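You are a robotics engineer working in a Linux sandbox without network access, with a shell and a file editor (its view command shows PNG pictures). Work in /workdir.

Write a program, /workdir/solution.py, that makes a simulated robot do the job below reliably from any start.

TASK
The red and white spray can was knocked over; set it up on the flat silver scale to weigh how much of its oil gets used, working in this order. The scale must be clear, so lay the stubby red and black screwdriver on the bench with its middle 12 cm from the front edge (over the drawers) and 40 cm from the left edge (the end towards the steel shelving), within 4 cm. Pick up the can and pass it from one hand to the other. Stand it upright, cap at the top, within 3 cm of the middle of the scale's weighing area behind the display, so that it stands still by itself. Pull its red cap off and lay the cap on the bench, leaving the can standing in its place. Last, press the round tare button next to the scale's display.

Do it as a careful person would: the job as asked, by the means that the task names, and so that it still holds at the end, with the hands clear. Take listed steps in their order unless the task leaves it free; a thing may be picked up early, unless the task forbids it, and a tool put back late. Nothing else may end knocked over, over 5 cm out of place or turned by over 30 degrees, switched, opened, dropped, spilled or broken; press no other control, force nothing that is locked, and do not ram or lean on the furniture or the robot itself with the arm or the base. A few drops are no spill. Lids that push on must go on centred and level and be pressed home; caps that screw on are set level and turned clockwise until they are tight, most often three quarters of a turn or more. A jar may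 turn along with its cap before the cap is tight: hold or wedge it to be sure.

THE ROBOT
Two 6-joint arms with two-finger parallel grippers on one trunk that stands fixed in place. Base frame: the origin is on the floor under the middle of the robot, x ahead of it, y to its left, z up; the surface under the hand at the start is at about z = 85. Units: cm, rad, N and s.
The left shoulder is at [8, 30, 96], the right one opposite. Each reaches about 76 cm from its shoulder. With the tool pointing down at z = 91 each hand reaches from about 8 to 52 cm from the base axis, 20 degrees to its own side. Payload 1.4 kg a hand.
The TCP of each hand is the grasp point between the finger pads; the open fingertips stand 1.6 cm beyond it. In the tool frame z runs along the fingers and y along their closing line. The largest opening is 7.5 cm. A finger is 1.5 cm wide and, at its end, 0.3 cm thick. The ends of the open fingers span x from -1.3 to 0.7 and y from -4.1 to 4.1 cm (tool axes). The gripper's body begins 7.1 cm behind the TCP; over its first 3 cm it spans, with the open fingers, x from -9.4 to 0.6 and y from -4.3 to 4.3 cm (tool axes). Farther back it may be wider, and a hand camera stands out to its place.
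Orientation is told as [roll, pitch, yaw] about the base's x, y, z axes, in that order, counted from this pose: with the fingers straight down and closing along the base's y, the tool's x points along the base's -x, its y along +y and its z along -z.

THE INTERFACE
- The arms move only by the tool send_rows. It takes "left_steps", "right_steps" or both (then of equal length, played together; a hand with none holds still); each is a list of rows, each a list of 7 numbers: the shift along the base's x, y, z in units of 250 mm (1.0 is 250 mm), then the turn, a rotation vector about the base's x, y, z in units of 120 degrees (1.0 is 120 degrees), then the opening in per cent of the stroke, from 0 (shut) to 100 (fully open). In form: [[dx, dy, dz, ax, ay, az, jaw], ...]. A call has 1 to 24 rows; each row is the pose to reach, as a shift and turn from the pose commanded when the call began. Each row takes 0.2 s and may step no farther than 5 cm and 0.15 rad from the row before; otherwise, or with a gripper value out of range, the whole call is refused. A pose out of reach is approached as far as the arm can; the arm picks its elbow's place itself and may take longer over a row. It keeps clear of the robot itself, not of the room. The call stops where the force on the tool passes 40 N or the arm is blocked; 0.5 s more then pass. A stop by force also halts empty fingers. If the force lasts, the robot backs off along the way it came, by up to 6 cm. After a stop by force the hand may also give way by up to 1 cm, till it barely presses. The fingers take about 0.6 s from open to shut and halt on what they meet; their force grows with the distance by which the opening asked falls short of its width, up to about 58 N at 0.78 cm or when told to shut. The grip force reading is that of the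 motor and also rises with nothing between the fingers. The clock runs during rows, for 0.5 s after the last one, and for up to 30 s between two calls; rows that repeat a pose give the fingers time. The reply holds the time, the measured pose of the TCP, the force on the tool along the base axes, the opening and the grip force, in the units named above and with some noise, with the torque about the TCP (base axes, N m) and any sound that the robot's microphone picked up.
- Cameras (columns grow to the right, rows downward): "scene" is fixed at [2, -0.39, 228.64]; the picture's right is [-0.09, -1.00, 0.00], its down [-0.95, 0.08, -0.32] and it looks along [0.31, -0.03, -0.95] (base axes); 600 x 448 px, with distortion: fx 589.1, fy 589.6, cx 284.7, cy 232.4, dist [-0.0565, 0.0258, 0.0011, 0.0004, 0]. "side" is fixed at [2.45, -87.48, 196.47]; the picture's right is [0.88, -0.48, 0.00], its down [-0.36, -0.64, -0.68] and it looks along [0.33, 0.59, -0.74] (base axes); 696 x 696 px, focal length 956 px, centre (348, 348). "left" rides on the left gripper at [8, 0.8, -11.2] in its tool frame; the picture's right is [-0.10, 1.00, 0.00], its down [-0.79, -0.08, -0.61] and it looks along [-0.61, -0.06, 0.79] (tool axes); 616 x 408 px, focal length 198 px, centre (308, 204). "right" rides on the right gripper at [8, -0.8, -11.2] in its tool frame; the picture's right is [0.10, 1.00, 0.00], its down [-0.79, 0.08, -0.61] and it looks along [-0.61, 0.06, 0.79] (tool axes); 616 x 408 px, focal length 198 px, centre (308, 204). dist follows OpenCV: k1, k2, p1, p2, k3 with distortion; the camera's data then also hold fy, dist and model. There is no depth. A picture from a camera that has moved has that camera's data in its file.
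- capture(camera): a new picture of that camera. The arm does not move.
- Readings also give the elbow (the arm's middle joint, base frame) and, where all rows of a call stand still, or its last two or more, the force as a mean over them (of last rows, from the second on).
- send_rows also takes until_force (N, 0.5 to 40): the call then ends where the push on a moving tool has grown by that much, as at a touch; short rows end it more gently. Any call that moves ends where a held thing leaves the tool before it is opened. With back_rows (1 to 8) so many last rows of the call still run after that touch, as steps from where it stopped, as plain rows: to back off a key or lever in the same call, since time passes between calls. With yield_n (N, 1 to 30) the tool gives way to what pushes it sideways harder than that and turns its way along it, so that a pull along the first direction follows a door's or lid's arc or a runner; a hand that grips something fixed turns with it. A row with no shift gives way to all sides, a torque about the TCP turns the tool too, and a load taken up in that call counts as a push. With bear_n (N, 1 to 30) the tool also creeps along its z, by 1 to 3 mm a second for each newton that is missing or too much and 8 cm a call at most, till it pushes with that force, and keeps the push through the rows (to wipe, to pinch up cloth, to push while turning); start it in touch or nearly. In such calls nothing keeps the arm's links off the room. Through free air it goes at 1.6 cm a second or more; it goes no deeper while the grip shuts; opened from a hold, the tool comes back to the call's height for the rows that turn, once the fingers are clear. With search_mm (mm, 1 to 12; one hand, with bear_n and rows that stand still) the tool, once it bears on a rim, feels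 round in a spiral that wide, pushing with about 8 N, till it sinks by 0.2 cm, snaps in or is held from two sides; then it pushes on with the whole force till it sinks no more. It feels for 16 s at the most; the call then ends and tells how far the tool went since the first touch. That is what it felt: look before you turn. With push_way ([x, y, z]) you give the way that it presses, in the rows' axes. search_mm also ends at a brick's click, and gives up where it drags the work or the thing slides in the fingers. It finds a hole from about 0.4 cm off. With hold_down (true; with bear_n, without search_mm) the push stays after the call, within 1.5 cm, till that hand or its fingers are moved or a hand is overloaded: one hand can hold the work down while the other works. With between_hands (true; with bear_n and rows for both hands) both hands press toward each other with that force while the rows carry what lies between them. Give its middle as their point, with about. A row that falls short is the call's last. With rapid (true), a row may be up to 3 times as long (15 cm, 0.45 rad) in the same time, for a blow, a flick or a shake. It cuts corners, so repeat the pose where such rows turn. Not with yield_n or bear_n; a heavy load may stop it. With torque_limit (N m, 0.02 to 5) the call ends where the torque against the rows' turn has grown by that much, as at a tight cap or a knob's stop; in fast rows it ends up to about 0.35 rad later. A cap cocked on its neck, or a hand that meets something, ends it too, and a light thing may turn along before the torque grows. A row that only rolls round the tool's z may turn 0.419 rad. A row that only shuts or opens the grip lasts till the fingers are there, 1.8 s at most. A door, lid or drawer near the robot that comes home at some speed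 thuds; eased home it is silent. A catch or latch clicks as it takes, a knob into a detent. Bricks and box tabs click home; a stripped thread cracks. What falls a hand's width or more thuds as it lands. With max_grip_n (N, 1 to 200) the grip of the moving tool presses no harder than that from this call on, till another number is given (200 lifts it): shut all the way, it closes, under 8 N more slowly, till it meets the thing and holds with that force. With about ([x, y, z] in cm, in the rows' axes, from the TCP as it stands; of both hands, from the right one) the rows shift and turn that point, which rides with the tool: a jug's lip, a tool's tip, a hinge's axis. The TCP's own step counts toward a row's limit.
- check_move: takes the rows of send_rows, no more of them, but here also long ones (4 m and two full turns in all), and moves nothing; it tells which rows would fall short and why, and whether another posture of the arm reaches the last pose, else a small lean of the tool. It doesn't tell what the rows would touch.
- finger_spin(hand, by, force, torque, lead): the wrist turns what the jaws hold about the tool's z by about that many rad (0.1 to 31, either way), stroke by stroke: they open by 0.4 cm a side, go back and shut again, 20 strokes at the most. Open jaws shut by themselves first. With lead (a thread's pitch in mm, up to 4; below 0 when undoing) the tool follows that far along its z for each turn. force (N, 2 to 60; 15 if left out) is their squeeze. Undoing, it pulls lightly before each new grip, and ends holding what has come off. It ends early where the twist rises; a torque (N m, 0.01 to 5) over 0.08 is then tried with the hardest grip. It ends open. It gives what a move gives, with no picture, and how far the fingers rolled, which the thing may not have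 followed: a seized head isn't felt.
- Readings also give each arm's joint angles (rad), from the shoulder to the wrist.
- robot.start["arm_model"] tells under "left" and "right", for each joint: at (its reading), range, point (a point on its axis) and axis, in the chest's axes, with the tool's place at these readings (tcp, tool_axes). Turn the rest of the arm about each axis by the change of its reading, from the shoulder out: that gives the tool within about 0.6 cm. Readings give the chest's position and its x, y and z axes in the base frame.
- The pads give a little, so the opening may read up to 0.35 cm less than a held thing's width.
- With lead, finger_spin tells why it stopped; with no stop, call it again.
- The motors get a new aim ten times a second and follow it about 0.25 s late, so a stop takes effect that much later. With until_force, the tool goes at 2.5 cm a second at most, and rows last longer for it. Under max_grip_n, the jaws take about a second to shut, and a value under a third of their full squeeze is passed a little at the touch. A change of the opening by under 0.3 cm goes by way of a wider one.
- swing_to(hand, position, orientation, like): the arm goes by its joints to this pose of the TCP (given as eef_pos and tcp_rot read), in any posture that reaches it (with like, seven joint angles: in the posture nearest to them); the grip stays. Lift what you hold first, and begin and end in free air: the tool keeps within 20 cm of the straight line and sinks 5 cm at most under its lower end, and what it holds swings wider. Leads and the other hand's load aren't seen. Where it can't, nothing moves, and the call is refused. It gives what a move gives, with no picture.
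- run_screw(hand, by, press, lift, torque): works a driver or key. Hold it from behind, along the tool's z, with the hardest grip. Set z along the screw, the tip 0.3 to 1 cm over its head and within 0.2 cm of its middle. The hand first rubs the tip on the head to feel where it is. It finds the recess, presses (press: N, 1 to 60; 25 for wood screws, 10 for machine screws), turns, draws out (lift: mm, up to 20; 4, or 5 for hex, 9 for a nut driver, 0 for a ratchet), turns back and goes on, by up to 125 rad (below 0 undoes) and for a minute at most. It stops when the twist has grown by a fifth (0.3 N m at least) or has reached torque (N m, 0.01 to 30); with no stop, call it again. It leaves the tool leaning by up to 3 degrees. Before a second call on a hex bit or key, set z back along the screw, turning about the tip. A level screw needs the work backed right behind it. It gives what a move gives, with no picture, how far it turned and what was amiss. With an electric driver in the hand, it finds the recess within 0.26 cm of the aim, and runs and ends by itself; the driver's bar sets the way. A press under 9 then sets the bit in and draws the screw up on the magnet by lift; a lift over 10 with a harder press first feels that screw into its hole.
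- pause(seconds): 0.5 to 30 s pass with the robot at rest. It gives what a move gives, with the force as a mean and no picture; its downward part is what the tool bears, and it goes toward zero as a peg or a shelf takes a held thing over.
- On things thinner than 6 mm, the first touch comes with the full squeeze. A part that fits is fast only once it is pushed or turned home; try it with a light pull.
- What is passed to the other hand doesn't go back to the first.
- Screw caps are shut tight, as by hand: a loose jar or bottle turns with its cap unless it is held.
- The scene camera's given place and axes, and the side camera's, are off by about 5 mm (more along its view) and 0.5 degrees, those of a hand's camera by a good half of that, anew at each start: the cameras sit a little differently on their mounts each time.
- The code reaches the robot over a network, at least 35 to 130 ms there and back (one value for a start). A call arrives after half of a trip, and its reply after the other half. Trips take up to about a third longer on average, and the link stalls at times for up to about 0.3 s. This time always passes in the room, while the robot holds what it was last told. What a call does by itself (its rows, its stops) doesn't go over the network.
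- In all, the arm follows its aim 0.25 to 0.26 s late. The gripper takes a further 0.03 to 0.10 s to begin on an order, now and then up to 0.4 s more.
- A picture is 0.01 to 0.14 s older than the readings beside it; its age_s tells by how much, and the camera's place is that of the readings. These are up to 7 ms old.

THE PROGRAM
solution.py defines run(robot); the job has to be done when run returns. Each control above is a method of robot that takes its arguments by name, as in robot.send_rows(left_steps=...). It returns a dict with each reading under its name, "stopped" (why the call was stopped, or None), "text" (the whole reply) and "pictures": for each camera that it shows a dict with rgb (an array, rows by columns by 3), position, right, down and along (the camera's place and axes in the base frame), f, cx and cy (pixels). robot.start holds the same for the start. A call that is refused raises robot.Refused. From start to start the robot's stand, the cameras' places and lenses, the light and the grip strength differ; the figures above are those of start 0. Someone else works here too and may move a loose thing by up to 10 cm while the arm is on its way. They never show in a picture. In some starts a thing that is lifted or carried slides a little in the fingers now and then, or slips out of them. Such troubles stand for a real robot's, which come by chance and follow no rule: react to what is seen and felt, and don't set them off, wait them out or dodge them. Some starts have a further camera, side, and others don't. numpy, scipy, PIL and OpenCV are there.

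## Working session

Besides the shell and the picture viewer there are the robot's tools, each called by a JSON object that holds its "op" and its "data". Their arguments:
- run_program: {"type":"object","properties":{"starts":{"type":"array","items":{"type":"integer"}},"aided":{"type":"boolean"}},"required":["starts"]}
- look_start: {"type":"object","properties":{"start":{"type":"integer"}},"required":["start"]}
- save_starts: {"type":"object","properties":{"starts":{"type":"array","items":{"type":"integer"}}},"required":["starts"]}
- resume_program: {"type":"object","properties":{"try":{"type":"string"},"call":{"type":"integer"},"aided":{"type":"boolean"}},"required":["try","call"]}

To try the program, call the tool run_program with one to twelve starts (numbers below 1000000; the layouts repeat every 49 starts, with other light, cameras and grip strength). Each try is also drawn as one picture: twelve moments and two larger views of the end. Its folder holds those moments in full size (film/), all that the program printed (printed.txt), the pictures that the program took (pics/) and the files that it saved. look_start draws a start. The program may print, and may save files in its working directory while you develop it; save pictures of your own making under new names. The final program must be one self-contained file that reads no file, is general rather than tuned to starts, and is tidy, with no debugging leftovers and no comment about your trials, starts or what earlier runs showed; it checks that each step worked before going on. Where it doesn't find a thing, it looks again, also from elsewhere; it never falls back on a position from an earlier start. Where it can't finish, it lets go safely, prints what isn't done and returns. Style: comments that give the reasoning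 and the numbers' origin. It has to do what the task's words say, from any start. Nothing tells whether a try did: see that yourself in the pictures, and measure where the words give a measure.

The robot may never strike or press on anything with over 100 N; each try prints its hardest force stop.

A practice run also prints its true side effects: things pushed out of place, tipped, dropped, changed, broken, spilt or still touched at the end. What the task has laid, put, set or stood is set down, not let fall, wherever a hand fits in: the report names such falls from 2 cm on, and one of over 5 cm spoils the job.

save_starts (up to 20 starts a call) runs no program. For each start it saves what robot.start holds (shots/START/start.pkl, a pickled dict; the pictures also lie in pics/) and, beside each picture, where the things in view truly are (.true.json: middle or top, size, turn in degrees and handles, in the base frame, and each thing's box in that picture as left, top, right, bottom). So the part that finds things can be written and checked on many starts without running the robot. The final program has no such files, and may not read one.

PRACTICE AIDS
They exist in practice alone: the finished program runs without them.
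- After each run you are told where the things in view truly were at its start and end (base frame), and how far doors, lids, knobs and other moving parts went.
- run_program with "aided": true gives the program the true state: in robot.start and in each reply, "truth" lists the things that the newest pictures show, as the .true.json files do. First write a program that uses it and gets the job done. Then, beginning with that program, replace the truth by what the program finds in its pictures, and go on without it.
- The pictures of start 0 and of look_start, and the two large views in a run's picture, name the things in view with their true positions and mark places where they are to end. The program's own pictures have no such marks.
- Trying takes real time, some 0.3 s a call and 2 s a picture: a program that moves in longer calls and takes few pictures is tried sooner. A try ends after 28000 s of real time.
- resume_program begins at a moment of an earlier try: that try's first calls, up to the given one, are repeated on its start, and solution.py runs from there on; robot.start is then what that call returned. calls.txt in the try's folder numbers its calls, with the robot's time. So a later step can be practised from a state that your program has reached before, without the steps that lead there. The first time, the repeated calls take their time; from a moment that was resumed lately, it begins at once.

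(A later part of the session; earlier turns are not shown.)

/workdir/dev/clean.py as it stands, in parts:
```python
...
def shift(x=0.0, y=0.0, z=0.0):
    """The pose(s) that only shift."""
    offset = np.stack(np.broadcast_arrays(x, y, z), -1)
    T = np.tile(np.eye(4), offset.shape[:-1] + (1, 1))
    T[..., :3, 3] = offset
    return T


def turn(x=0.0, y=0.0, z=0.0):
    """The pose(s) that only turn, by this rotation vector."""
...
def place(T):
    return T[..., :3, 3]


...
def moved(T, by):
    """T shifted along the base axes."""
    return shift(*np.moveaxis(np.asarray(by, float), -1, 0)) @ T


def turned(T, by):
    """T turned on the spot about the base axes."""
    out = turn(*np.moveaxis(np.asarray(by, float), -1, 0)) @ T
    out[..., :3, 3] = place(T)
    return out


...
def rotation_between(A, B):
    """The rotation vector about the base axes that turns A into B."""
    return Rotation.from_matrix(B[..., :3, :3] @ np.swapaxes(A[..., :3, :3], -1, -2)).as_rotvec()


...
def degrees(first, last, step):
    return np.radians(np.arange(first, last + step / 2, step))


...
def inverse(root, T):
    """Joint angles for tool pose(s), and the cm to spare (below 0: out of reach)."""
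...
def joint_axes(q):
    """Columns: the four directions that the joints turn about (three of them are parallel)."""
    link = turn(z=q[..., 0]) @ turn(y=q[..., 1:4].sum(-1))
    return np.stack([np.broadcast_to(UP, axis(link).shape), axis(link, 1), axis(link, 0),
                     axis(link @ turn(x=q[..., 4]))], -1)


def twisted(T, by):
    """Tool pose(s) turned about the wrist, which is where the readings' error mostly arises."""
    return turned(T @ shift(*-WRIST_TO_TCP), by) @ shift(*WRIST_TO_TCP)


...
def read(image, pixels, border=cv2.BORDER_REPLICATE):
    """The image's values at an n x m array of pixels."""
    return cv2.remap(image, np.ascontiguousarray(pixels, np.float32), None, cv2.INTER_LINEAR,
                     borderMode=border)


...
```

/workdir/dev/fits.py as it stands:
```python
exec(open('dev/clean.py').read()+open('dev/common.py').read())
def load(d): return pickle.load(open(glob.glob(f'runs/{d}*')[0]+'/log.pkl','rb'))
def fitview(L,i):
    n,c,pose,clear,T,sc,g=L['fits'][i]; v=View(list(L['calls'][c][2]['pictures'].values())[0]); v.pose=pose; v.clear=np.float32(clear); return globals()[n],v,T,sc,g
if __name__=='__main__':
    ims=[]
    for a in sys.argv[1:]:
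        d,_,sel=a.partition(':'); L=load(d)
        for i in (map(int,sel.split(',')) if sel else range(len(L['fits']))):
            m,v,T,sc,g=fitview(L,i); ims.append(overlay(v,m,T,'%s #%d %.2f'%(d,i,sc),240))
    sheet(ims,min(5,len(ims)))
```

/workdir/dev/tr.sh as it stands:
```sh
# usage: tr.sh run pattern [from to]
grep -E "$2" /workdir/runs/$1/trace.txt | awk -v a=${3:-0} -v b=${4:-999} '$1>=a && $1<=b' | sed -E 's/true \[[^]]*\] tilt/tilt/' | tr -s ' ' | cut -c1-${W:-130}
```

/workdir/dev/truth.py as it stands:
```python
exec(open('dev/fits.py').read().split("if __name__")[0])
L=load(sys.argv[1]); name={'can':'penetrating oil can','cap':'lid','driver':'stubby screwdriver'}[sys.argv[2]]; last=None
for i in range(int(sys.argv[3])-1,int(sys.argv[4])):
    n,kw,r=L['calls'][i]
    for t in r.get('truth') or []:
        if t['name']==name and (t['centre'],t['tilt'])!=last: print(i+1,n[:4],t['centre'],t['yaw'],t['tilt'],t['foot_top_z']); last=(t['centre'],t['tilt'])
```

{"op": "run_program", "data": {"starts": [15,17,18,19,20,21], "aided": true}}

```text
start 15: the program ran to its end; ended at 277 s after 143 calls; force stops 0; side effects: none; picture: runs/018_start15/film.png
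truly, at the start (base frame, cm): stubby screwdriver middle [57.8, 0.0, 88.4], turned -90.0 degrees; loading bench top [63.5, -2.5, 85.0], turned -90.0 degrees; penetrating oil can middle [59.4, -32.6, 88.3], turned -150.0 degrees; parts scale pan top [59.8, 0.0, 86.8], turned -90.0 degrees; parts scale tare button middle [49.4, -5.5, 86.9], slid to -0.0 (shut 0.0, open 0.2); oilstone middle [46.2, -33.2, 86.2], turned -1.0 degrees; sponge middle [55.0, 40.0, 86.6]; tool drawer middle [50.1, 26.0, 72.1], slid to 0.0 (shut 0.0, open 38.0); clamp drawer middle [50.1, -31.0, 72.1], slid to 0.0 (shut 0.0, open 38.0); tape measure middle [54.0, -15.0, 88.3], turned -90.0 degrees; chuck lever middle [63.9, 15.1, 89.6], turned to 90.3 degrees (shut 0.0, open 100.0); left chuck jaw middle [71.8, 24.8, 91.1], slid to 0.79 (shut 0.0, open 1.0); scrap tin middle [66.0, 51.0, 88.0], turned -90.0 degrees; lid middle [62.9, -38.9, 88.3], turned -150.0 degrees; right chuck jaw middle [71.8, 17.2, 91.1], slid to 0.79 (shut 0.0, open 1.0); job card middle [65.5, -26.0, 85.1], turned -86.0 degrees
truly, at the end (base frame, cm): stubby screwdriver middle [44.6, 20.2, 86.6], turned 17.0 degrees; loading bench top [63.5, -2.5, 85.0], turned -90.0 degrees; penetrating oil can middle [59.6, 0.1, 94.9], turned 34.0 degrees; parts scale pan top [59.8, 0.0, 86.8], turned -90.0 degrees; parts scale tare button middle [49.4, -5.5, 86.9], slid to -0.0 (shut 0.0, open 0.2); lid middle [48.0, -44.3, 87.3], turned -38.0 degrees; oilstone middle [46.2, -33.2, 86.2], turned -1.0 degrees; sponge middle [55.0, 40.0, 86.6]; tape measure middle [54.0, -15.0, 88.3], turned -90.0 degrees; ink pad middle [62.5, -51.0, 85.6], turned -93.0 degrees; clamp drawer middle [50.1, -31.0, 72.1], slid to 0.0 (shut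 0.0, open 38.0); inspection stamp middle [66.0, -41.5, 88.5], turned -148.0 degrees; tool drawer middle [50.1, 26.0, 72.1], slid to 0.0 (shut 0.0, open 38.0); scrap tin middle [66.0, 51.0, 88.0], turned -90.0 degrees; job card middle [65.5, -26.0, 85.1], turned -86.0 degrees; chuck lever middle [63.9, 15.1, 89.6], turned to 90.3 degrees (shut 0.0, open 100.0)
truly, parts that move: parts scale tare button slides from 0 (shut) to 2 (open) mm: -0 at the start, -0 to 2 on the way, -0 at the end; tool drawer slides from 0 (shut) to 380 (open) mm: 0 at the start, 0 to 0 on the way, 0 at the end; clamp drawer slides from 0 (shut) to 380 (open) mm: 0 at the start, 0 to 0 on the way, 0 at the end; chuck lever turns from 0 (shut) to 100 (open) degrees: 90.3 at the start, 90.3 to 90.3 on the way, 90.3 at the end; left chuck jaw slides from 0 (shut) to 10 (open) mm: 7.9 at the start, 7.9 to 7.9 on the way, 7.9 at the end; right chuck jaw slides from 0 (shut) to 10 (open) mm: 7.9 at the start, 7.9 to 7.9 on the way, 7.9 at the end; rear chuck jaw slides from 0 (shut) to 10 (open) mm: 7.9 at the start, 7.9 to 7.9 on the way, 7.9 at the end
The job is done.

start 17: the program ran to its end; ended at 268 s after 143 calls; force stops 0; side effects: none; picture: runs/018_start17/film.png
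truly, at the start (base frame, cm): stubby screwdriver middle [57.8, -10.0, 88.4], turned -90.0 degrees; loading bench top [63.5, -12.5, 85.0], turned -90.0 degrees; penetrating oil can middle [59.4, -42.6, 88.3], turned -150.0 degrees; parts scale pan top [59.8, -10.0, 86.8], turned -90.0 degrees; parts scale tare button middle [49.4, -15.5, 86.9], slid to -0.0 (shut 0.0, open 0.2); tape measure middle [54.0, -25.0, 88.3], turned -90.0 degrees; oilstone middle [46.2, -43.2, 86.2], turned -1.0 degrees; sponge middle [55.0, 30.0, 86.6]; clamp drawer middle [50.1, -41.0, 72.1], slid to 0.0 (shut 0.0, open 38.0); tool drawer middle [50.1, 16.0, 72.1], slid to 0.0 (shut 0.0, open 38.0); job card middle [65.5, -36.0, 85.1], turned -86.0 degrees; parts scale middle [58.0, -10.0, 85.9], turned -90.0 degrees; aluminium offcut middle [64.2, 42.0, 86.1], turned -90.0 degrees; aluminium offcut middle [66.0, 38.9, 85.8], turned -90.0 degrees; scrap tin middle [66.0, 41.0, 88.0], turned -90.0 degrees; lid middle [62.9, -48.9, 88.3], turned -150.0 degrees
truly, at the end (base frame, cm): stubby screwdriver middle [44.8, 10.0, 86.6], turned 3.0 degrees; loading bench top [63.5, -12.5, 85.0], turned -90.0 degrees; penetrating oil can middle [59.6, -10.3, 94.9], turned 42.0 degrees; parts scale pan top [59.8, -10.0, 86.8], turned -90.0 degrees; parts scale tare button middle [49.4, -15.5, 86.9], slid to -0.0 (shut 0.0, open 0.2); oilstone middle [46.2, -43.2, 86.2], turned -1.0 degrees; lid middle [49.1, -54.5, 87.3], turned -2.0 degrees; sponge middle [55.0, 30.0, 86.6]; tape measure middle [54.0, -25.0, 88.3], turned -90.0 degrees; aluminium offcut middle [64.2, 42.0, 86.1], turned -90.0 degrees; clamp drawer middle [50.1, -41.0, 72.1], slid to 0.0 (shut 0.0, open 38.0); scrap tin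 middle [66.0, 41.0, 88.0], turned -90.0 degrees; aluminium offcut middle [66.0, 38.9, 85.8], turned -90.0 degrees; job card middle [65.5, -36.0, 85.1], turned -86.0 degrees; inspection stamp middle [66.0, -51.5, 88.5], turned -148.0 degrees; aluminium offcut middle [67.8, 42.1, 85.9], turned -90.0 degrees
truly, parts that move: parts scale tare button slides from 0 (shut) to 2 (open) mm: -0 at the start, -0 to 2 on the way, -0 at the end; clamp drawer slides from 0 (shut) to 380 (open) mm: 0 at the start, 0 to 0 on the way, 0 at the end; tool drawer slides from 0 (shut) to 380 (open) mm: 0 at the start, 0 to 0 on the way, 0 at the end; chuck lever turns from 0 (shut) to 100 (open) degrees: 90.3 at the start, 90.3 to 90.3 on the way, 90.3 at the end; right chuck jaw slides from 0 (shut) to 10 (open) mm: 7.9 at the start, 7.9 to 7.9 on the way, 7.9 at the end; left chuck jaw slides from 0 (shut) to 10 (open) mm: 7.9 at the start, 7.9 to 7.9 on the way, 7.9 at the end; rear chuck jaw slides from 0 (shut) to 10 (open) mm: 7.9 at the start, 7.9 to 7.9 on the way, 7.9 at the end
The job is done.

start 18: the program ran to its end; ended at 298 s after 154 calls; force stops 0; side effects: none; picture: runs/018_start18/film.png
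truly, at the start (base frame, cm): stubby screwdriver middle [52.8, -5.0, 88.4], turned -90.0 degrees; loading bench top [58.5, -7.5, 85.0], turned -90.0 degrees; penetrating oil can middle [54.4, -37.6, 88.3], turned -150.0 degrees; parts scale pan top [54.8, -5.0, 86.8], turned -90.0 degrees; parts scale tare button middle [44.4, -10.5, 86.9], slid to -0.0 (shut 0.0, open 0.2); oilstone middle [41.2, -38.2, 86.2], turned -1.0 degrees; sponge middle [50.0, 35.0, 86.6]; tape measure middle [49.0, -20.0, 88.3], turned -90.0 degrees; clamp drawer middle [45.1, -36.0, 72.1], slid to 0.0 (shut 0.0, open 38.0); tool drawer middle [45.1, 21.0, 72.1], slid to 0.0 (shut 0.0, open 38.0); job card middle [60.5, -31.0, 85.1], turned -86.0 degrees; lid middle [57.9, -43.9, 88.3], turned -150.0 degrees; aluminium offcut middle [61.0, 43.9, 85.8], turned -90.0 degrees; aluminium offcut middle [59.2, 47.0, 86.1], turned -90.0 degrees; scrap tin middle [61.0, 46.0, 88.0], turned -90.0 degrees; inspection stamp middle [61.0, -46.5, 88.5], turned -148.0 degrees
truly, at the end (base frame, cm): stubby screwdriver middle [38.2, 14.4, 86.6], turned -76.0 degrees; loading bench top [58.5, -7.5, 85.0], turned -90.0 degrees; penetrating oil can middle [54.8, -5.3, 94.9], turned -7.0 degrees; parts scale pan top [54.8, -5.0, 86.8], turned -90.0 degrees; parts scale tare button middle [44.4, -10.5, 86.9], slid to -0.0 (shut 0.0, open 0.2); oilstone middle [41.2, -38.2, 86.2], turned -1.0 degrees; lid middle [40.9, -25.8, 87.3], turned -86.0 degrees; sponge middle [50.0, 35.0, 86.6]; tape measure middle [49.0, -20.0, 88.3], turned -90.0 degrees; aluminium offcut middle [59.2, 47.0, 86.1], turned -90.0 degrees; inspection stamp middle [61.0, -46.5, 88.5], turned -148.0 degrees; scrap tin middle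 [61.0, 46.0, 88.0], turned -90.0 degrees; clamp drawer middle [45.1, -36.0, 72.1], slid to 0.0 (shut 0.0, open 38.0); aluminium offcut middle [61.0, 43.9, 85.8], turned -90.0 degrees; job card middle [60.4, -30.9, 85.1], turned -86.0 degrees; ink pad middle [57.5, -56.0, 85.6], turned -93.0 degrees
truly, parts that move: parts scale tare button slides from 0 (shut) to 2 (open) mm: -0 at the start, -0 to 2 on the way, -0 at the end; clamp drawer slides from 0 (shut) to 380 (open) mm: 0 at the start, 0 to 0 on the way, 0 at the end; tool drawer slides from 0 (shut) to 380 (open) mm: 0 at the start, 0 to 0 on the way, 0 at the end; chuck lever turns from 0 (shut) to 100 (open) degrees: 90.3 at the start, 90.3 to 90.3 on the way, 90.3 at the end; right chuck jaw slides from 0 (shut) to 10 (open) mm: 7.9 at the start, 7.9 to 7.9 on the way, 7.9 at the end; left chuck jaw slides from 0 (shut) to 10 (open) mm: 7.9 at the start, 7.9 to 7.9 on the way, 7.9 at the end; rear chuck jaw slides from 0 (shut) to 10 (open) mm: 7.9 at the start, 7.9 to 7.9 on the way, 7.9 at the end
While passing the can and standing it on the scale: the right hand stopped: stopped in row 12 (right hand): the held thing left the tool; the commanded pose is now the measured one.
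The job is done.

start 19: the program ran to its end; ended at 178 s after 90 calls; force stops 0; side effects: lubricant can is still touched; picture: runs/018_start19/film.png
truly, at the start (base frame, cm): stubby screwdriver middle [57.8, -5.0, 88.4], turned -90.0 degrees; loading bench top [63.5, -7.5, 85.0], turned -90.0 degrees; penetrating oil can middle [59.4, -37.6, 88.3], turned -150.0 degrees; parts scale pan top [59.8, -5.0, 86.8], turned -90.0 degrees; parts scale tare button middle [49.4, -10.5, 86.9], slid to -0.0 (shut 0.0, open 0.2); oilstone middle [46.2, -38.2, 86.2], turned -1.0 degrees; sponge middle [55.0, 35.0, 86.6]; tape measure middle [54.0, -20.0, 88.3], turned -90.0 degrees; clamp drawer middle [50.1, -36.0, 72.1], slid to 0.0 (shut 0.0, open 38.0); tool drawer middle [50.1, 21.0, 72.1], slid to 0.0 (shut 0.0, open 38.0); job card middle [65.5, -31.0, 85.1], turned -86.0 degrees; lid middle [62.9, -43.9, 88.3], turned -150.0 degrees; aluminium offcut middle [66.0, 43.9, 85.8], turned -90.0 degrees; aluminium offcut middle [64.2, 47.0, 86.1], turned -90.0 degrees; scrap tin middle [66.0, 46.0, 88.0], turned -90.0 degrees; parts scale middle [58.0, -5.0, 85.9], turned -90.0 degrees
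truly, at the end (base frame, cm): stubby screwdriver middle [44.3, 14.8, 86.6], turned -68.0 degrees; loading bench top [63.5, -7.5, 85.0], turned -90.0 degrees; penetrating oil can middle [57.0, 18.7, 96.3], turned 49.0 degrees; parts scale pan top [59.8, -5.0, 86.8], turned -90.0 degrees; parts scale tare button middle [49.4, -10.5, 86.9], slid to -0.0 (shut 0.0, open 0.2); lid middle [57.2, 18.7, 103.5], turned 49.0 degrees; chuck lever middle [63.9, 10.1, 89.6], turned to 90.3 degrees (shut 0.0, open 100.0); left chuck jaw middle [71.8, 19.8, 91.1], slid to 0.79 (shut 0.0, open 1.0); right chuck jaw middle [71.8, 12.2, 91.1], slid to 0.79 (shut 0.0, open 1.0); round aluminium slug middle [74.0, 16.0, 91.7], turned -87.0 degrees; sponge middle [55.0, 35.0, 86.6]; rear chuck jaw middle [78.4, 16.0, 91.1], slid to 0.79 (shut 0.0, open 1.0); oilstone middle [46.2, -38.2, 86.2], turned -1.0 degrees; parts scale middle [58.0, -5.0, 85.9], turned -90.0 degrees; tool drawer middle [50.1, 21.0, 72.1], slid to 0.0 (shut 0.0, open 38.0); aluminium offcut middle [66.0, 43.9, 85.8], turned -90.0 degrees
truly, parts that move: parts scale tare button slides from 0 (shut) to 2 (open) mm: -0 at the start, -0 to -0 on the way, -0 at the end; clamp drawer slides from 0 (shut) to 380 (open) mm: 0 at the start, 0 to 0 on the way, 0 at the end; tool drawer slides from 0 (shut) to 380 (open) mm: 0 at the start, 0 to 0 on the way, 0 at the end; chuck lever turns from 0 (shut) to 100 (open) degrees: 90.3 at the start, 90.3 to 90.3 on the way, 90.3 at the end; right chuck jaw slides from 0 (shut) to 10 (open) mm: 7.9 at the start, 7.9 to 7.9 on the way, 7.9 at the end; left chuck jaw slides from 0 (shut) to 10 (open) mm: 7.9 at the start, 7.9 to 7.9 on the way, 7.9 at the end; rear chuck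 jaw slides from 0 (shut) to 10 (open) mm: 7.9 at the start, 7.9 to 7.9 on the way, 7.9 at the end
t on the scale: the left hand stopped: stopped in row 4 (left hand): the arm was blocked; the commanded pose is now the measured one.
While passing the can and standing it on the scale: the left hand stopped: stopped in row 4 (left hand): the arm was blocked; the commanded pose is now the measured one.
While passing the can and standing it on the scale: the left hand stopped: stopped in row 4 (left hand): the arm was blocked; the commanded pose is now the measured one.
While passing the can and standing it on the scale: the left hand stopped: stopped in row 4 (left hand): the arm was blocked; the commanded pose is now the measured one.
While passing the can and standing it on the scale: the left hand stopped: stopped in row 4 (left hand): the arm was blocked; the commanded pose is now the measured one.
While passing the can and standing it on the scale: the left hand stopped: stopped in row 4 (left hand): the arm was blocked; the commanded pose is now the measured one.
While passing the can and standing it on the scale: the left hand stopped: stopped in row 4 (left hand): the arm was blocked; the commanded pose is now the measured one.
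While passing the can and standing it on the scale: the left hand stopped: stopped in row 4 (left hand): the arm was blocked; the commanded pose is now the measured one.
While passing the can and standing it on the scale: the left hand stopped: stopped in row 4 (left hand): the arm was blocked; the commanded pose is now the measured one.
While passing the can and standing it on the scale: the left hand stopped: stopped in row 4 (left hand): the arm was blocked; the commanded pose is now the measured one.
While passing the can and standing it on the scale: the left hand stopped: stopped in row 4 (left hand): the arm was blocked; the commanded pose is now the measured one.
While putting things down, the left hand stopped: stopped in row 17 (left hand): the arm was blocked; the commanded pose is now the measured one.
While putting things down, the left hand stopped: stopped in row 3 (left hand): the arm was blocked; the commanded pose is now the measured one.
While putting things down, the left hand stopped: stopped in row 3 (left hand): the arm was blocked; the commanded pose is now the measured one.
Not done: passing the can and standing it on the scale; pulling the cap off; laying the cap on the bench; checking that the screwdriver is still in its place; checking that the can is still in its place; pressing the tare button.

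start 20: the program ran to its end; ended at 361 s after 184 calls; force stops 0; side effects: none; picture: runs/018_start20/film.png
truly, at the start (base frame, cm): stubby screwdriver middle [57.8, 0.0, 88.4], turned -90.0 degrees; loading bench top [63.5, -2.5, 85.0], turned -90.0 degrees; penetrating oil can middle [59.4, -32.6, 88.3], turned -150.0 degrees; parts scale pan top [59.8, 0.0, 86.8], turned -90.0 degrees; parts scale tare button middle [49.4, -5.5, 86.9], slid to -0.0 (shut 0.0, open 0.2); oilstone middle [46.2, -33.2, 86.2], turned -1.0 degrees; sponge middle [55.0, 40.0, 86.6]; tool drawer middle [50.1, 26.0, 72.1], slid to 0.0 (shut 0.0, open 38.0); clamp drawer middle [50.1, -31.0, 72.1], slid to 0.0 (shut 0.0, open 38.0); tape measure middle [54.0, -15.0, 88.3], turned -90.0 degrees; chuck lever middle [63.9, 15.1, 89.6], turned to 90.3 degrees (shut 0.0, open 100.0); left chuck jaw middle [71.8, 24.8, 91.1], slid to 0.79 (shut 0.0, open 1.0); aluminium offcut middle [64.2, 52.0, 86.1], turned -90.0 degrees; scrap tin middle [66.0, 51.0, 88.0], turned -90.0 degrees; lid middle [62.9, -38.9, 88.3], turned -150.0 degrees; right chuck jaw middle [71.8, 17.2, 91.1], slid to 0.79 (shut 0.0, open 1.0)
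truly, at the end (base frame, cm): stubby screwdriver middle [44.1, 20.0, 86.6], turned -58.0 degrees; loading bench top [63.5, -2.5, 85.0], turned -90.0 degrees; penetrating oil can middle [60.0, -0.2, 94.9], turned -71.0 degrees; parts scale pan top [59.8, 0.0, 86.8], turned -90.0 degrees; parts scale tare button middle [49.4, -5.5, 86.9], slid to -0.0 (shut 0.0, open 0.2); oilstone middle [46.2, -33.2, 86.2], turned -1.0 degrees; lid middle [44.7, -21.1, 87.3], turned -170.0 degrees; sponge middle [55.0, 40.0, 86.6]; tape measure middle [51.6, -14.8, 88.3], turned -88.0 degrees; ink pad middle [62.5, -51.0, 85.6], turned -93.0 degrees; clamp drawer middle [50.1, -31.0, 72.1], slid to 0.0 (shut 0.0, open 38.0); inspection stamp middle [66.0, -41.5, 88.5], turned -148.0 degrees; aluminium offcut middle [64.2, 52.0, 86.1], turned -90.0 degrees; tool drawer middle [50.1, 26.0, 72.1], slid to 0.0 (shut 0.0, open 38.0); scrap tin middle [66.0, 51.0, 88.0], turned -90.0 degrees; job card middle [65.5, -26.0, 85.1], turned -86.0 degrees
truly, parts that move: parts scale tare button slides from 0 (shut) to 2 (open) mm: -0 at the start, -0 to 2 on the way, -0 at the end; tool drawer slides from 0 (shut) to 380 (open) mm: 0 at the start, 0 to 0 on the way, 0 at the end; clamp drawer slides from 0 (shut) to 380 (open) mm: 0 at the start, 0 to 0 on the way, 0 at the end; chuck lever turns from 0 (shut) to 100 (open) degrees: 90.3 at the start, 90.3 to 90.3 on the way, 90.3 at the end; left chuck jaw slides from 0 (shut) to 10 (open) mm: 7.9 at the start, 7.9 to 7.9 on the way, 7.9 at the end; right chuck jaw slides from 0 (shut) to 10 (open) mm: 7.9 at the start, 7.9 to 7.9 on the way, 7.9 at the end; rear chuck jaw slides from 0 (shut) to 10 (open) mm: 7.9 at the start, 7.9 to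 7.9 on the way, 7.9 at the end
While passing the can and standing it on the scale: the right hand stopped: stopped in row 16 (right hand): the held thing left the tool; the commanded pose is now the measured one.
While passing the can and standing it on the scale: the right hand stopped: stopped in row 13 (right hand): the held thing left the tool; the commanded pose is now the measured one.
The job is done.

start 21: the program ran to its end; ended at 273 s after 136 calls; force stops 0; side effects: none; picture: runs/018_start21/film.png
truly, at the start (base frame, cm): stubby screwdriver middle [62.8, -5.0, 88.4], turned -90.0 degrees; loading bench top [68.5, -7.5, 85.0], turned -90.0 degrees; penetrating oil can middle [64.4, -37.6, 88.3], turned -150.0 degrees; parts scale pan top [64.8, -5.0, 86.8], turned -90.0 degrees; parts scale tare button middle [54.4, -10.5, 86.9], slid to -0.0 (shut 0.0, open 0.2); oilstone middle [51.2, -38.2, 86.2], turned -1.0 degrees; sponge middle [60.0, 35.0, 86.6]; tape measure middle [59.0, -20.0, 88.3], turned -90.0 degrees; clamp drawer middle [55.1, -36.0, 72.1], slid to 0.0 (shut 0.0, open 38.0); tool drawer middle [55.1, 21.0, 72.1], slid to 0.0 (shut 0.0, open 38.0); job card middle [70.5, -31.0, 85.1], turned -86.0 degrees; lid middle [67.9, -43.9, 88.3], turned -150.0 degrees; aluminium offcut middle [69.2, 47.0, 86.1], turned -90.0 degrees; aluminium offcut middle [71.0, 43.9, 85.8], turned -90.0 degrees; parts scale middle [63.0, -5.0, 85.9], turned -90.0 degrees; scrap tin middle [71.0, 46.0, 88.0], turned -90.0 degrees
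truly, at the end (base frame, cm): stubby screwdriver middle [49.0, 15.2, 86.6], turned -65.0 degrees; loading bench top [68.5, -7.5, 85.0], turned -90.0 degrees; penetrating oil can middle [64.7, -5.1, 94.9], turned 43.0 degrees; parts scale pan top [64.8, -5.0, 86.8], turned -90.0 degrees; parts scale tare button middle [54.4, -10.5, 86.9], slid to -0.0 (shut 0.0, open 0.2); oilstone middle [51.2, -38.2, 86.2], turned -1.0 degrees; sponge middle [60.0, 35.0, 86.6]; lid middle [55.2, -63.2, 87.3], turned -78.0 degrees; tape measure middle [59.0, -20.0, 88.3], turned -90.0 degrees; clamp drawer middle [55.1, -36.0, 72.1], slid to 0.0 (shut 0.0, open 38.0); aluminium offcut middle [69.2, 47.0, 86.1], turned -90.0 degrees; inspection stamp middle [71.0, -46.5, 88.5], turned -148.0 degrees; ink pad middle [67.5, -56.0, 85.6], turned -93.0 degrees; scrap tin middle [71.0, 46.0, 88.0], turned -90.0 degrees; aluminium offcut middle [71.0, 43.9, 85.8], turned -90.0 degrees; job card middle [70.5, -31.0, 85.1], turned -86.0 degrees
truly, parts that move: parts scale tare button slides from 0 (shut) to 2 (open) mm: -0 at the start, -0 to 2 on the way, -0 at the end; clamp drawer slides from 0 (shut) to 380 (open) mm: 0 at the start, 0 to 0 on the way, 0 at the end; tool drawer slides from 0 (shut) to 380 (open) mm: 0 at the start, 0 to 0 on the way, 0 at the end; chuck lever turns from 0 (shut) to 100 (open) degrees: 90.3 at the start, 90.3 to 90.3 on the way, 90.3 at the end; right chuck jaw slides from 0 (shut) to 10 (open) mm: 7.9 at the start, 7.9 to 7.9 on the way, 7.9 at the end; left chuck jaw slides from 0 (shut) to 10 (open) mm: 7.9 at the start, 7.9 to 7.9 on the way, 7.9 at the end; rear chuck jaw slides from 0 (shut) to 10 (open) mm: 7.9 at the start, 7.9 to 7.9 on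 the way, 7.9 at the end
The job is done.
```

```bash
cd /workdir; W=150 sh dev/tr.sh 018_start19 'FIT|TEXT|tool in|travel|settle|jaws 0' 50 78 | cut -c1-140; tail -1 runs/018_start19/trace.txt; python dev/truth.py 018_start19 can 66 80; python - <<'EOF'
import pickle,numpy as np
np.set_printoptions(precision=2,suppress=True,linewidth=200)
L=pickle.load(open('/workdir/runs/018_start19/log.pkl','rb'))
for i in range(71,79):
    n,kw,r=L['calls'][i]
    if n=='send_rows': print(i+1,list(kw),len(list(kw.values())[0]),r['left_eef_pos'],r['left_joint angles'],r['left_wrist_force'],r['left_elbow'])
EOF
```

```text
 50 r settle [ 55.2 -34.7 92.5] az-51 p64 err [ 0.03 0.08 -0.13] [ 0.1 0. -0.3] sp3.8 w 7.5
 51 r settle [ 56.2 -35.7 88.1] az-51 p64 err [ 0.02 0.06 -0.11] [ 0.2 0. -0.2] sp4.6 w 7.5
 52 r jaws 0.0 6.53 54.0 [ 56.2 -35.6 88.1] az-51 p63
 54 FIT#14 can 0.57 [ 53. -30.4 93.1] az-61 p-1 moved [-0.01 -0.01 0.01] tilt 90 est-true [-1.36 -0.83 0.05]
 54 r tool in load [ 0. -0. 4.5] az0 p-25
 56 r travel [ 42.4 1.5 100.5] az71 p3 err [ 0.07 -0.17 0.02] [0.1 0.2 0. ] sp6.9 w 6.52
 58 r settle [ 42.4 1.5 100.5] az71 p3 err [ 0.08 -0.03 0.04] [-0. 0.1 0.1] sp6.9 w 6.51
 59 FIT#15 can 0.45 [40.1 0. 96.8] az36 p-54 moved [-0.03 0. 0.05] tilt 37 est-true [-1.1 -0.49 0.56]
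 59 r tool in load [ 0.1 -0.1 4.5] az0 p-25
 60 l travel [ 43. 11.2 109. ] az-61 p10 err [0.13 0.12 0.07] [-0.1 0.1 -0.1] sp6.3 w 7.52
 61 FIT#16 can 0.71 [39.7 0.1 96.2] az39 p-53 moved [-0.48 0.37 -0.69] tilt 37 est-true [-1.48 -0.14 -0.12]
 64 FIT#17 can 0.71 [39.7 -0.1 96.2] az39 p-53 moved [-0.03 -0.17 0.02] tilt 37 est-true [-1.51 -0.31 -0.1 ]
 65 l settle [ 43.5 8.2 106.8] az-60 p8 err [ 0.07 0.08 -0.07] [ 0.2 0.2 -0.1] sp7.3 w 7.52
 66 l settle [ 44.9 4.1 105.1] az-60 p8 err [ 0.13 -0. -0.08] [-0.2 0.4 -0.2] sp8.4 w 7.52
 67 l jaws 0.0 6.49 54.3 [ 44.9 4.1 105. ] az-60 p8
 72 r travel [ 31. -40. 105.] az-20 p60 err [-0.01 0.01 0.05] [-0. -0.1 0. ] sp4.8 w 7.51
 73 FIT#18 can 0.58 [40. -0.2 96.7] az40 p-53 moved [ 0.05 -0.04 0.07] tilt 37 est-true [-1.47 -0.42 0.04]
 73 l tool in load [-0.1 0. 11. ] az0 p12
 74 l travel [ 58.8 -5.4 100.8] az-55 p12 err [-0.19 0.05 -0.05] [-0.3 -0.4 0.1] sp9.7 w 6.49
 75 FIT#19 can 0.53 [58.9 -5.5 89.6] az180 p-90 moved [-0.01 -0.02 -0.37] tilt 1 est-true [-1.47 -0.52 0. ]
 75 l tool in load [-0.1 0.1 11.3] az0 p12
 76 TEXT ['stops so far: 1', 'stopped in row 4 (left hand): the arm was blocked; the commanded pose is now the measured one']
 77 TEXT ['stops so far: 2', 'stopped in row 4 (left hand): the arm was blocked; the commanded pose is now the measured one']
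 78 TEXT ['stops so far: 3', 'stopped in row 4 (left hand): the arm was blocked; the commanded pose is now the measured one']
 90  goal [43.52 14.54 85.  ] offs [array([ 1.35,  0.03, -1.72]), array([-1.35, -0.03,  0.08])] twists [array([-0.19,  8.01,  1.13, -0.78]), array([-0.21,  0.64,  1.39, -2.99])]
66 send [45.0, 3.3, 102.8] 22.0 37 [94.0, 111.6]
68 send [45.1, 3.3, 103.0] 22.0 37 [94.2, 111.9]
70 send [45.2, 3.3, 103.0] 22.0 37 [94.2, 111.9]
71 send [45.2, 3.3, 103.1] 22.0 37 [94.2, 111.9]
74 send [60.3, -5.0, 97.7] 24.0 1 [89.6, 105.8]
76 send [59.6, -4.7, 95.1] 24.0 4 [86.7, 103.4]
77 send [60.4, -5.0, 96.8] 24.0 2 [88.6, 105.1]
78 send [60.4, -5.1, 96.6] 24.0 2 [88.4, 104.9]
80 send [60.3, -5.1, 96.6] 24.0 2 [88.3, 104.9]
72 ['right_steps'] 21 [44.74, 3.99, 108.56] [0.323, 0.035, 0.0, 2.147, -0.564, 0.871, 0.511] [-2.0, 1.3, -2.8] [9.03, 29.05, 122.43]
74 ['left_steps'] 9 [58.63, -5.62, 104.65] [0.494, 0.59, 0.0, 1.492, -0.417, 1.145, -0.122] [-9.1, 5.5, -3.9] [20.83, 22.05, 118.04]
76 ['left_steps'] 4 [58.33, -5.42, 101.88] [0.492, 0.611, 0.0, 1.527, -0.421, 1.141, -0.12] [0.4, 0.1, -0.8] [21.24, 22.01, 117.77]
77 ['left_steps'] 4 [58.96, -5.7, 103.74] [0.492, 0.613, 0.0, 1.464, -0.379, 1.145, -0.122] [-0.1, 0.1, -0.8] [21.24, 22.01, 117.77]
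78 ['left_steps'] 4 [58.97, -5.78, 103.55] [0.494, 0.618, 0.0, 1.468, -0.391, 1.145, -0.12] [-1.5, 0.4, -2.3] [21.17, 21.64, 117.65]
79 ['left_steps'] 4 [59.05, -5.74, 103.54] [0.492, 0.618, 0.0, 1.468, -0.393, 1.145, -0.122] [0.1, 0.7, -0.9] [21.17, 21.64, 117.65]
```

```bash
cd /workdir; python - <<'EOF'
import pickle,numpy as np
np.set_printoptions(precision=2,suppress=True,linewidth=200)
L=pickle.load(open('/workdir/runs/018_start19/log.pkl','rb'))
for i in [65,67,73,75,76,77,78,86,87,88,89]:
    n,kw,r=L['calls'][i]
    if n=='send_rows':
        R=np.array(list(kw.values())[0]); print(i+1,list(kw)[0][0],len(R),'z rows',R[:4,2]*25,'last',R[-1,:3]*25,R[-1,3:6]*120,'->',r['left_eef_pos'],np.degrees(r['left_tcp_rot']).round(1),'t',r['clock'],bool(r['stopped']))
print(L['calls'][75][2]['text'][-420:])
EOF
```

```text
66 l 8 z rows [-0.24 -0.47 -0.59 -0.92] last [ 1.77 -4.32 -1.53] [-0.87  0.33 -0.06] -> [44.49, 4.07, 108.13] [-85.  -58.3  27.1] t 129.1 False
68 l 4 z rows [0.62 1.76 2.38 2.38] last [ 0.1  -0.11  2.38] [-1.67 -3.87 -0.28] -> [44.67, 4.05, 108.5] [-85.9 -58.9  27.8] t 131.7 False
74 l 9 z rows [ 0.33  0.21  0.03 -0.41] last [14.09 -9.77 -2.64] [ 21.73 -29.66   6.05] -> [58.63, -5.62, 104.65] [ 43.9 -83.1 -96.9] t 145.6 False
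76 l 4 z rows [-0.47 -1.38 -1.87 -1.87] last [-0.11  0.05 -1.87] [-0.34  0.69 -0.5 ] -> [58.33, -5.42, 101.88] [ 23.3 -81.7 -76.7] t 148.3 True
77 l 4 z rows [1.98 5.7  7.7  7.7 ] last [ 0.47 -0.42  7.7 ] [-4.4  -8.78 -0.1 ] -> [58.96, -5.7, 103.74] [ 30.6 -82.3 -83.7] t 150.2 True
78 l 4 z rows [1.44 4.12 5.38 5.38] last [-0.34 -0.16  5.38] [-4.13 -7.15 -0.71] -> [58.97, -5.78, 103.55] [ 31.4 -82.4 -84.4] t 152.1 True
79 l 4 z rows [1.48 4.25 5.57 5.57] last [-0.22  0.1   5.57] [-3.9  -7.18 -0.64] -> [59.05, -5.74, 103.54] [ 32.1 -82.4 -85.1] t 154.0 True
87 l 4 z rows [1.5  4.31 5.7  5.7 ] last [-0.25 -0.01  5.7 ] [-4.07 -7.27 -0.57] -> [58.91, -5.71, 103.58] [ 30.5 -82.3 -83.9] t 169.2 True
88 l 17 z rows [0.44 1.7  3.67 5.45] last [-3.03 24.68  2.12] [-2.83 -6.34 25.39] -> [55.33, 18.73, 103.04] [ 38.  -83.  -65.9] t 173.8 True
89 l 3 z rows [2.36 2.87 2.87] last [0.43 0.09 2.87] [-1.19 -5.79 -0.61] -> [55.27, 18.76, 102.43] [ 31.2 -82.8 -59.3] t 175.7 True
90 l 3 z rows [2.42 4.84 4.84] last [0.54 0.07 4.84] [-1.01 -8.37 -0.49] -> [55.54, 18.83, 102.69] [ 33.8 -83.1 -62.2] t 177.5 True
grip_width: 7.51
right_gripper_force: 0.0
right_joint angles: [-0.363, -0.248, 0.0, 1.806, 1.049, 1.534, 0.037]
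right_elbow: [1.68, -28.63, 121.48]
left joints allow a turn about the tool's z of: [1.92, -2.094]
chest position: [-0.02, 0.0, 95.99]
chest axes: [[1.0, 0.0, 0.0], [0.0, 1.0, 0.0], [0.0, 0.0, 1.0]]
stops so far: 1
stopped in row 4 (left hand): the arm was blocked; the commanded pose is now the measured one
```

```bash
cd /workdir; cat > dev/t16.py <<'EOF'
exec(open('dev/fits.py').read().split("if __name__")[0])
import re
rows=[]
def pose(r,h):
    ro,p,y=r[h+'_tcp_rot']; return shift(*r[h+'_eef_pos'])@turn(z=y)@turn(y=p)@turn(x=ro)@turn(y=np.pi)
for d in sorted(glob.glob('runs/01[3-9]*')):
    try: L=pickle.load(open(d+'/log.pkl','rb'))
    except Exception: continue
    tr=open(d+'/trace.txt').read().strip().split('\n')[-1]
    A=[np.array([float(x) for x in a.split(',')]) for a in re.findall(r'array\(\[(.*?)\]',tr)]
    if len(A)<4 or d[5:8] in('015','016'): continue
    C={h:pose(L['start'],h) for h in('left','right')}; last=dict(C); ns=0
    for i,(n,kw,r) in enumerate(L['calls']):
        if n!='send_rows': continue
        h=list(kw)[0][:-6]; k=int(h=='right'); R=np.array(kw[h+'_steps']); C[h]=moved(turned(C[h],R[-1,3:6]*np.radians(120)),R[-1,:3]*25); P=pose(r,h)
        root=np.array(L['start']['arm_model'][h]['point'][0][:2]); T=twisted(P,joint_axes(inverse(root,P)[0])@np.radians(A[2+k]))
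        f=lambda P:(np.linalg.norm(place(P)-place(C[h])),np.degrees(np.linalg.norm(rotation_between(P,C[h]))))
        b='blocked' in str(r['stopped']); ns+=b
        if ns<3: rows.append((d[5:],i+1,h[0],len(R),b,*np.round([*f(P),*f(T),np.linalg.norm(place(P)-place(last[h]))],1).tolist(),str(r['stopped'])[11:17]))
        last={h:pose(r,h) for h in C}
        if r['stopped']: C=dict(last)
print('blocked'); [print(r) for r in rows if r[4]]
for k in (5,7,8):
    print('top',k); [print(r[:-1]) for r in sorted([r for r in rows if not r[4]],key=lambda r:-r[k])[:5]]
EOF
python dev/t16.py
```

```text
blocked
('014_start7', 130, 'l', 2, True, 11.4, 18.7, 11.6, 18.7, 0.4, 'row 2 ')
('014_start7', 424, 'l', 2, True, 11.2, 18.1, 11.4, 18.1, 0.4, 'row 2 ')
('018_start19', 76, 'l', 4, True, 4.3, 8.3, 6.4, 16.7, 2.8, 'row 4 ')
('018_start19', 77, 'l', 4, True, 5.8, 8.7, 7.9, 17.0, 2.0, 'row 4 ')
top 5
('014_start7', 357, 'r', 19, False, 32.5, 64.5, 31.9, 64.1, 3.5)
('014_start7', 128, 'l', 2, False, 9.4, 15.3, 9.6, 15.3, 0.1)
('014_start8', 174, 'l', 2, False, 9.4, 17.2, 9.2, 17.2, 0.1)
('014_start7', 422, 'l', 2, False, 9.3, 14.9, 9.4, 14.8, 0.1)
('013_start2', 109, 'l', 2, False, 9.0, 15.0, 8.6, 15.5, 0.1)
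top 7
('014_start7', 357, 'r', 19, False, 32.5, 64.5, 31.9, 64.1, 3.5)
('014_start7', 128, 'l', 2, False, 9.4, 15.3, 9.6, 15.3, 0.1)
('014_start7', 422, 'l', 2, False, 9.3, 14.9, 9.4, 14.8, 0.1)
('014_start8', 174, 'l', 2, False, 9.4, 17.2, 9.2, 17.2, 0.1)
('013_start2', 109, 'l', 2, False, 9.0, 15.0, 8.6, 15.5, 0.1)
top 8
('014_start7', 357, 'r', 19, False, 32.5, 64.5, 31.9, 64.1, 3.5)
('014_start8', 174, 'l', 2, False, 9.4, 17.2, 9.2, 17.2, 0.1)
('013_start2', 109, 'l', 2, False, 9.0, 15.0, 8.6, 15.5, 0.1)
('014_start7', 423, 'r', 2, False, 8.1, 13.8, 8.5, 15.5, 0.1)
('014_start7', 128, 'l', 2, False, 9.4, 15.3, 9.6, 15.3, 0.1)
```

```bash
cd /workdir; sed -n '74,77p' runs/018_start19/calls.txt | cut -c1-100; cat > solution.py <<'EOF'
import numpy as np
def run(robot):
    def go(tag, zs, rot=(0,0,0), hand='left', jaw=0, **kw):
        zs=np.array(zs,float); k=zs/(zs[-1] or 1)
        rows=[[0,0,z/25,*(np.array(rot)*t/120),jaw] for z,t in zip(zs,k)]
        r=robot.send_rows(**{hand+'_steps':np.array(rows).tolist()},**kw)
        print(tag,r['clock'],r['left_eef_pos'][2],str(r['stopped'])[11:52])
        if r['stopped'] and tag!='up': go('up',[2,4,5.5],(-4.1,-7.15,-.7))
    go('A',[.4,.8,1.2]); go('B',[.3]); go('C',[0]); go('D',[.05,.1,.15]); go('F',[.5,1,1,1,1,1],hand='right',jaw=100)
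    go('E',[0,0]); go('G',[0,0,0,0,0,.5,1]); go('H',np.linspace(.1,1,10)); go('I',-np.linspace(.3,1.8,6))
EOF
```

```text
74 145.6 s send_rows
75 145.7 s capture
76 148.3 s send_rows
77 150.2 s send_rows
```

{"op": "resume_program", "data": {"try": "018_start19", "call": 75}}

```text
start 19: the program ran to its end; ended at 161 s after 10 calls; force stops 0; side effects: lubricant can is still touched; picture: runs/019_start19/film.png
truly, at the start (base frame, cm): stubby screwdriver middle [57.8, -5.0, 88.4], turned -90.0 degrees; loading bench top [63.5, -7.5, 85.0], turned -90.0 degrees; penetrating oil can middle [59.4, -37.6, 88.3], turned -150.0 degrees; parts scale pan top [59.8, -5.0, 86.8], turned -90.0 degrees; parts scale tare button middle [49.4, -10.5, 86.9], slid to -0.0 (shut 0.0, open 0.2); oilstone middle [46.2, -38.2, 86.2], turned -1.0 degrees; sponge middle [55.0, 35.0, 86.6]; tape measure middle [54.0, -20.0, 88.3], turned -90.0 degrees; clamp drawer middle [50.1, -36.0, 72.1], slid to 0.0 (shut 0.0, open 38.0); tool drawer middle [50.1, 21.0, 72.1], slid to 0.0 (shut 0.0, open 38.0); job card middle [65.5, -31.0, 85.1], turned -86.0 degrees; lid middle [62.9, -43.9, 88.3], turned -150.0 degrees; aluminium offcut middle [66.0, 43.9, 85.8], turned -90.0 degrees; aluminium offcut middle [64.2, 47.0, 86.1], turned -90.0 degrees; scrap tin middle [66.0, 46.0, 88.0], turned -90.0 degrees; parts scale middle [58.0, -5.0, 85.9], turned -90.0 degrees
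truly, at the end (base frame, cm): stubby screwdriver middle [44.3, 14.8, 86.6], turned -68.0 degrees; loading bench top [63.5, -7.5, 85.0], turned -90.0 degrees; penetrating oil can middle [59.4, -4.6, 96.4], turned 24.0 degrees; parts scale pan top [59.8, -5.0, 86.8], turned -90.0 degrees; parts scale tare button middle [49.4, -10.5, 86.9], slid to -0.0 (shut 0.0, open 0.2); lid middle [60.1, -5.0, 103.6], turned 24.0 degrees; parts scale middle [58.0, -5.0, 85.9], turned -90.0 degrees; chuck lever middle [63.9, 10.1, 89.6], turned to 90.3 degrees (shut 0.0, open 100.0); tape measure middle [54.0, -20.0, 88.3], turned -90.0 degrees; right chuck jaw middle [71.8, 12.2, 91.1], slid to 0.79 (shut 0.0, open 1.0); oilstone middle [46.2, -38.2, 86.2], turned -1.0 degrees; round aluminium slug middle [74.0, 16.0, 91.7], turned -87.0 degrees; round aluminium slug middle [80.8, -14.6, 87.0], turned -90.0 degrees; left chuck jaw middle [71.8, 19.8, 91.1], slid to 0.79 (shut 0.0, open 1.0); spoked aluminium wheel middle [85.5, -1.0, 86.4], turned -80.0 degrees; rear chuck jaw middle [78.4, 16.0, 91.1], slid to 0.79 (shut 0.0, open 1.0)
truly, parts that move: parts scale tare button slides from 0 (shut) to 2 (open) mm: -0 at the start, -0 to -0 on the way, -0 at the end; clamp drawer slides from 0 (shut) to 380 (open) mm: 0 at the start, 0 to 0 on the way, 0 at the end; tool drawer slides from 0 (shut) to 380 (open) mm: 0 at the start, 0 to 0 on the way, 0 at the end; chuck lever turns from 0 (shut) to 100 (open) degrees: 90.3 at the start, 90.3 to 90.3 on the way, 90.3 at the end; right chuck jaw slides from 0 (shut) to 10 (open) mm: 7.9 at the start, 7.9 to 7.9 on the way, 7.9 at the end; left chuck jaw slides from 0 (shut) to 10 (open) mm: 7.9 at the start, 7.9 to 7.9 on the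 way, 7.9 at the end; rear chuck jaw slides from 0 (shut) to 10 (open) mm: 7.9 at the start, 7.9 to 7.9 on the way, 7.9 at the end
A 146.9 105.56 
B 147.7 105.74 
C 148.5 105.71 
D 149.7 105.79 
F 151.4 105.78 
E 152.5 105.79 
G 154.9 104.52 row 7 (left hand): the arm was blocked; t
up 156.8 104.26 row 3 (left hand): the arm was blocked; t
H 159.3 104.26 
I 161.1 103.24
```

```bash
cd /workdir; cat > solution.py <<'EOF'
import numpy as np
def run(robot):
    def go(tag, zs, rot=(0,0,0), hand='left', jaw=0, **kw):
        zs=np.array(zs,float); k=zs/(zs[-1] or 1)
        rows=[[0,0,z/25,*(np.array(rot)*t/120),jaw] for z,t in zip(zs,k)]
        r=robot.send_rows(**{hand+'_steps':np.array(rows).tolist()},**kw)
        print(tag,r['clock'],r['left_eef_pos'][2],np.delete(r['left_joint angles'],2)[1:5],str(r['stopped'])[11:17])
        return r['stopped']
    up=[2,4,5.5,5.5]; rot=(-4.1,-7.15,-.7)
    for tag,kw in (('plain',{}),('rapid',dict(rapid=True)),('until',dict(until_force=40)),('yield',dict(yield_n=30))):
        if not go(tag,up,rot,**kw):
            if not (go(' dn',[-.5,-1,-1.5,-1.5],**kw) or go(' up',[.5,1,1.5,1.5],**kw) or go(' G',[0,0,0,0,0,.5,1],**kw)):
                go(' back',[-2,-4,-6.5,-6.5],-np.array(rot),**kw)
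    for i in range(8):
        if go('step',[.5,1,1],np.array(rot)/5.5): break
EOF
```

```text
(no output)
```

{"op": "resume_program", "data": {"try": "018_start19", "call": 78}}

```text
start 19: the program ran to its end; ended at 164 s after 6 calls; force stops 0; side effects: lubricant can is still touched; picture: runs/020_start19/film.png
truly, at the start (base frame, cm): stubby screwdriver middle [57.8, -5.0, 88.4], turned -90.0 degrees; loading bench top [63.5, -7.5, 85.0], turned -90.0 degrees; penetrating oil can middle [59.4, -37.6, 88.3], turned -150.0 degrees; parts scale pan top [59.8, -5.0, 86.8], turned -90.0 degrees; parts scale tare button middle [49.4, -10.5, 86.9], slid to -0.0 (shut 0.0, open 0.2); oilstone middle [46.2, -38.2, 86.2], turned -1.0 degrees; sponge middle [55.0, 35.0, 86.6]; tape measure middle [54.0, -20.0, 88.3], turned -90.0 degrees; clamp drawer middle [50.1, -36.0, 72.1], slid to 0.0 (shut 0.0, open 38.0); tool drawer middle [50.1, 21.0, 72.1], slid to 0.0 (shut 0.0, open 38.0); job card middle [65.5, -31.0, 85.1], turned -86.0 degrees; lid middle [62.9, -43.9, 88.3], turned -150.0 degrees; aluminium offcut middle [66.0, 43.9, 85.8], turned -90.0 degrees; aluminium offcut middle [64.2, 47.0, 86.1], turned -90.0 degrees; scrap tin middle [66.0, 46.0, 88.0], turned -90.0 degrees; parts scale middle [58.0, -5.0, 85.9], turned -90.0 degrees
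truly, at the end (base frame, cm): stubby screwdriver middle [44.3, 14.8, 86.6], turned -68.0 degrees; loading bench top [63.5, -7.5, 85.0], turned -90.0 degrees; penetrating oil can middle [60.3, -5.0, 95.1], turned 24.0 degrees; parts scale pan top [59.8, -5.0, 86.8], turned -90.0 degrees; parts scale tare button middle [49.4, -10.5, 86.9], slid to -0.0 (shut 0.0, open 0.2); lid middle [60.8, -5.2, 102.3], turned 24.0 degrees; parts scale middle [58.0, -5.0, 85.9], turned -90.0 degrees; chuck lever middle [63.9, 10.1, 89.6], turned to 90.3 degrees (shut 0.0, open 100.0); tape measure middle [54.0, -20.0, 88.3], turned -90.0 degrees; right chuck jaw middle [71.8, 12.2, 91.1], slid to 0.79 (shut 0.0, open 1.0); oilstone middle [46.2, -38.2, 86.2], turned -1.0 degrees; round aluminium slug middle [80.8, -14.6, 87.0], turned -90.0 degrees; round aluminium slug middle [74.0, 16.0, 91.7], turned -87.0 degrees; spoked aluminium wheel middle [85.5, -1.0, 86.4], turned -80.0 degrees; left chuck jaw middle [71.8, 19.8, 91.1], slid to 0.79 (shut 0.0, open 1.0); rear chuck jaw middle [78.4, 16.0, 91.1], slid to 0.79 (shut 0.0, open 1.0)
truly, parts that move: parts scale tare button slides from 0 (shut) to 2 (open) mm: -0 at the start, -0 to -0 on the way, -0 at the end; clamp drawer slides from 0 (shut) to 380 (open) mm: 0 at the start, 0 to 0 on the way, 0 at the end; tool drawer slides from 0 (shut) to 380 (open) mm: 0 at the start, 0 to 0 on the way, 0 at the end; chuck lever turns from 0 (shut) to 100 (open) degrees: 90.3 at the start, 90.3 to 90.3 on the way, 90.3 at the end; right chuck jaw slides from 0 (shut) to 10 (open) mm: 7.9 at the start, 7.9 to 7.9 on the way, 7.9 at the end; left chuck jaw slides from 0 (shut) to 10 (open) mm: 7.9 at the start, 7.9 to 7.9 on the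 way, 7.9 at the end; rear chuck jaw slides from 0 (shut) to 10 (open) mm: 7.9 at the start, 7.9 to 7.9 on the way, 7.9 at the end
plain 154.0 103.41 [ 0.623  1.461 -0.386  1.14 ] row 4 
rapid 155.9 103.2 [ 0.628  1.456 -0.382  1.14 ] row 4 
until 159.4 103.09 [ 0.632  1.457 -0.387  1.14 ] row 4 
yield 161.3 102.65 [ 0.639  1.461 -0.393  1.138] row 4 
step 162.5 102.7 [ 0.637  1.463 -0.398  1.14 ] 
step 164.2 101.83 [ 0.641  1.47  -0.382  1.136] row 3
```

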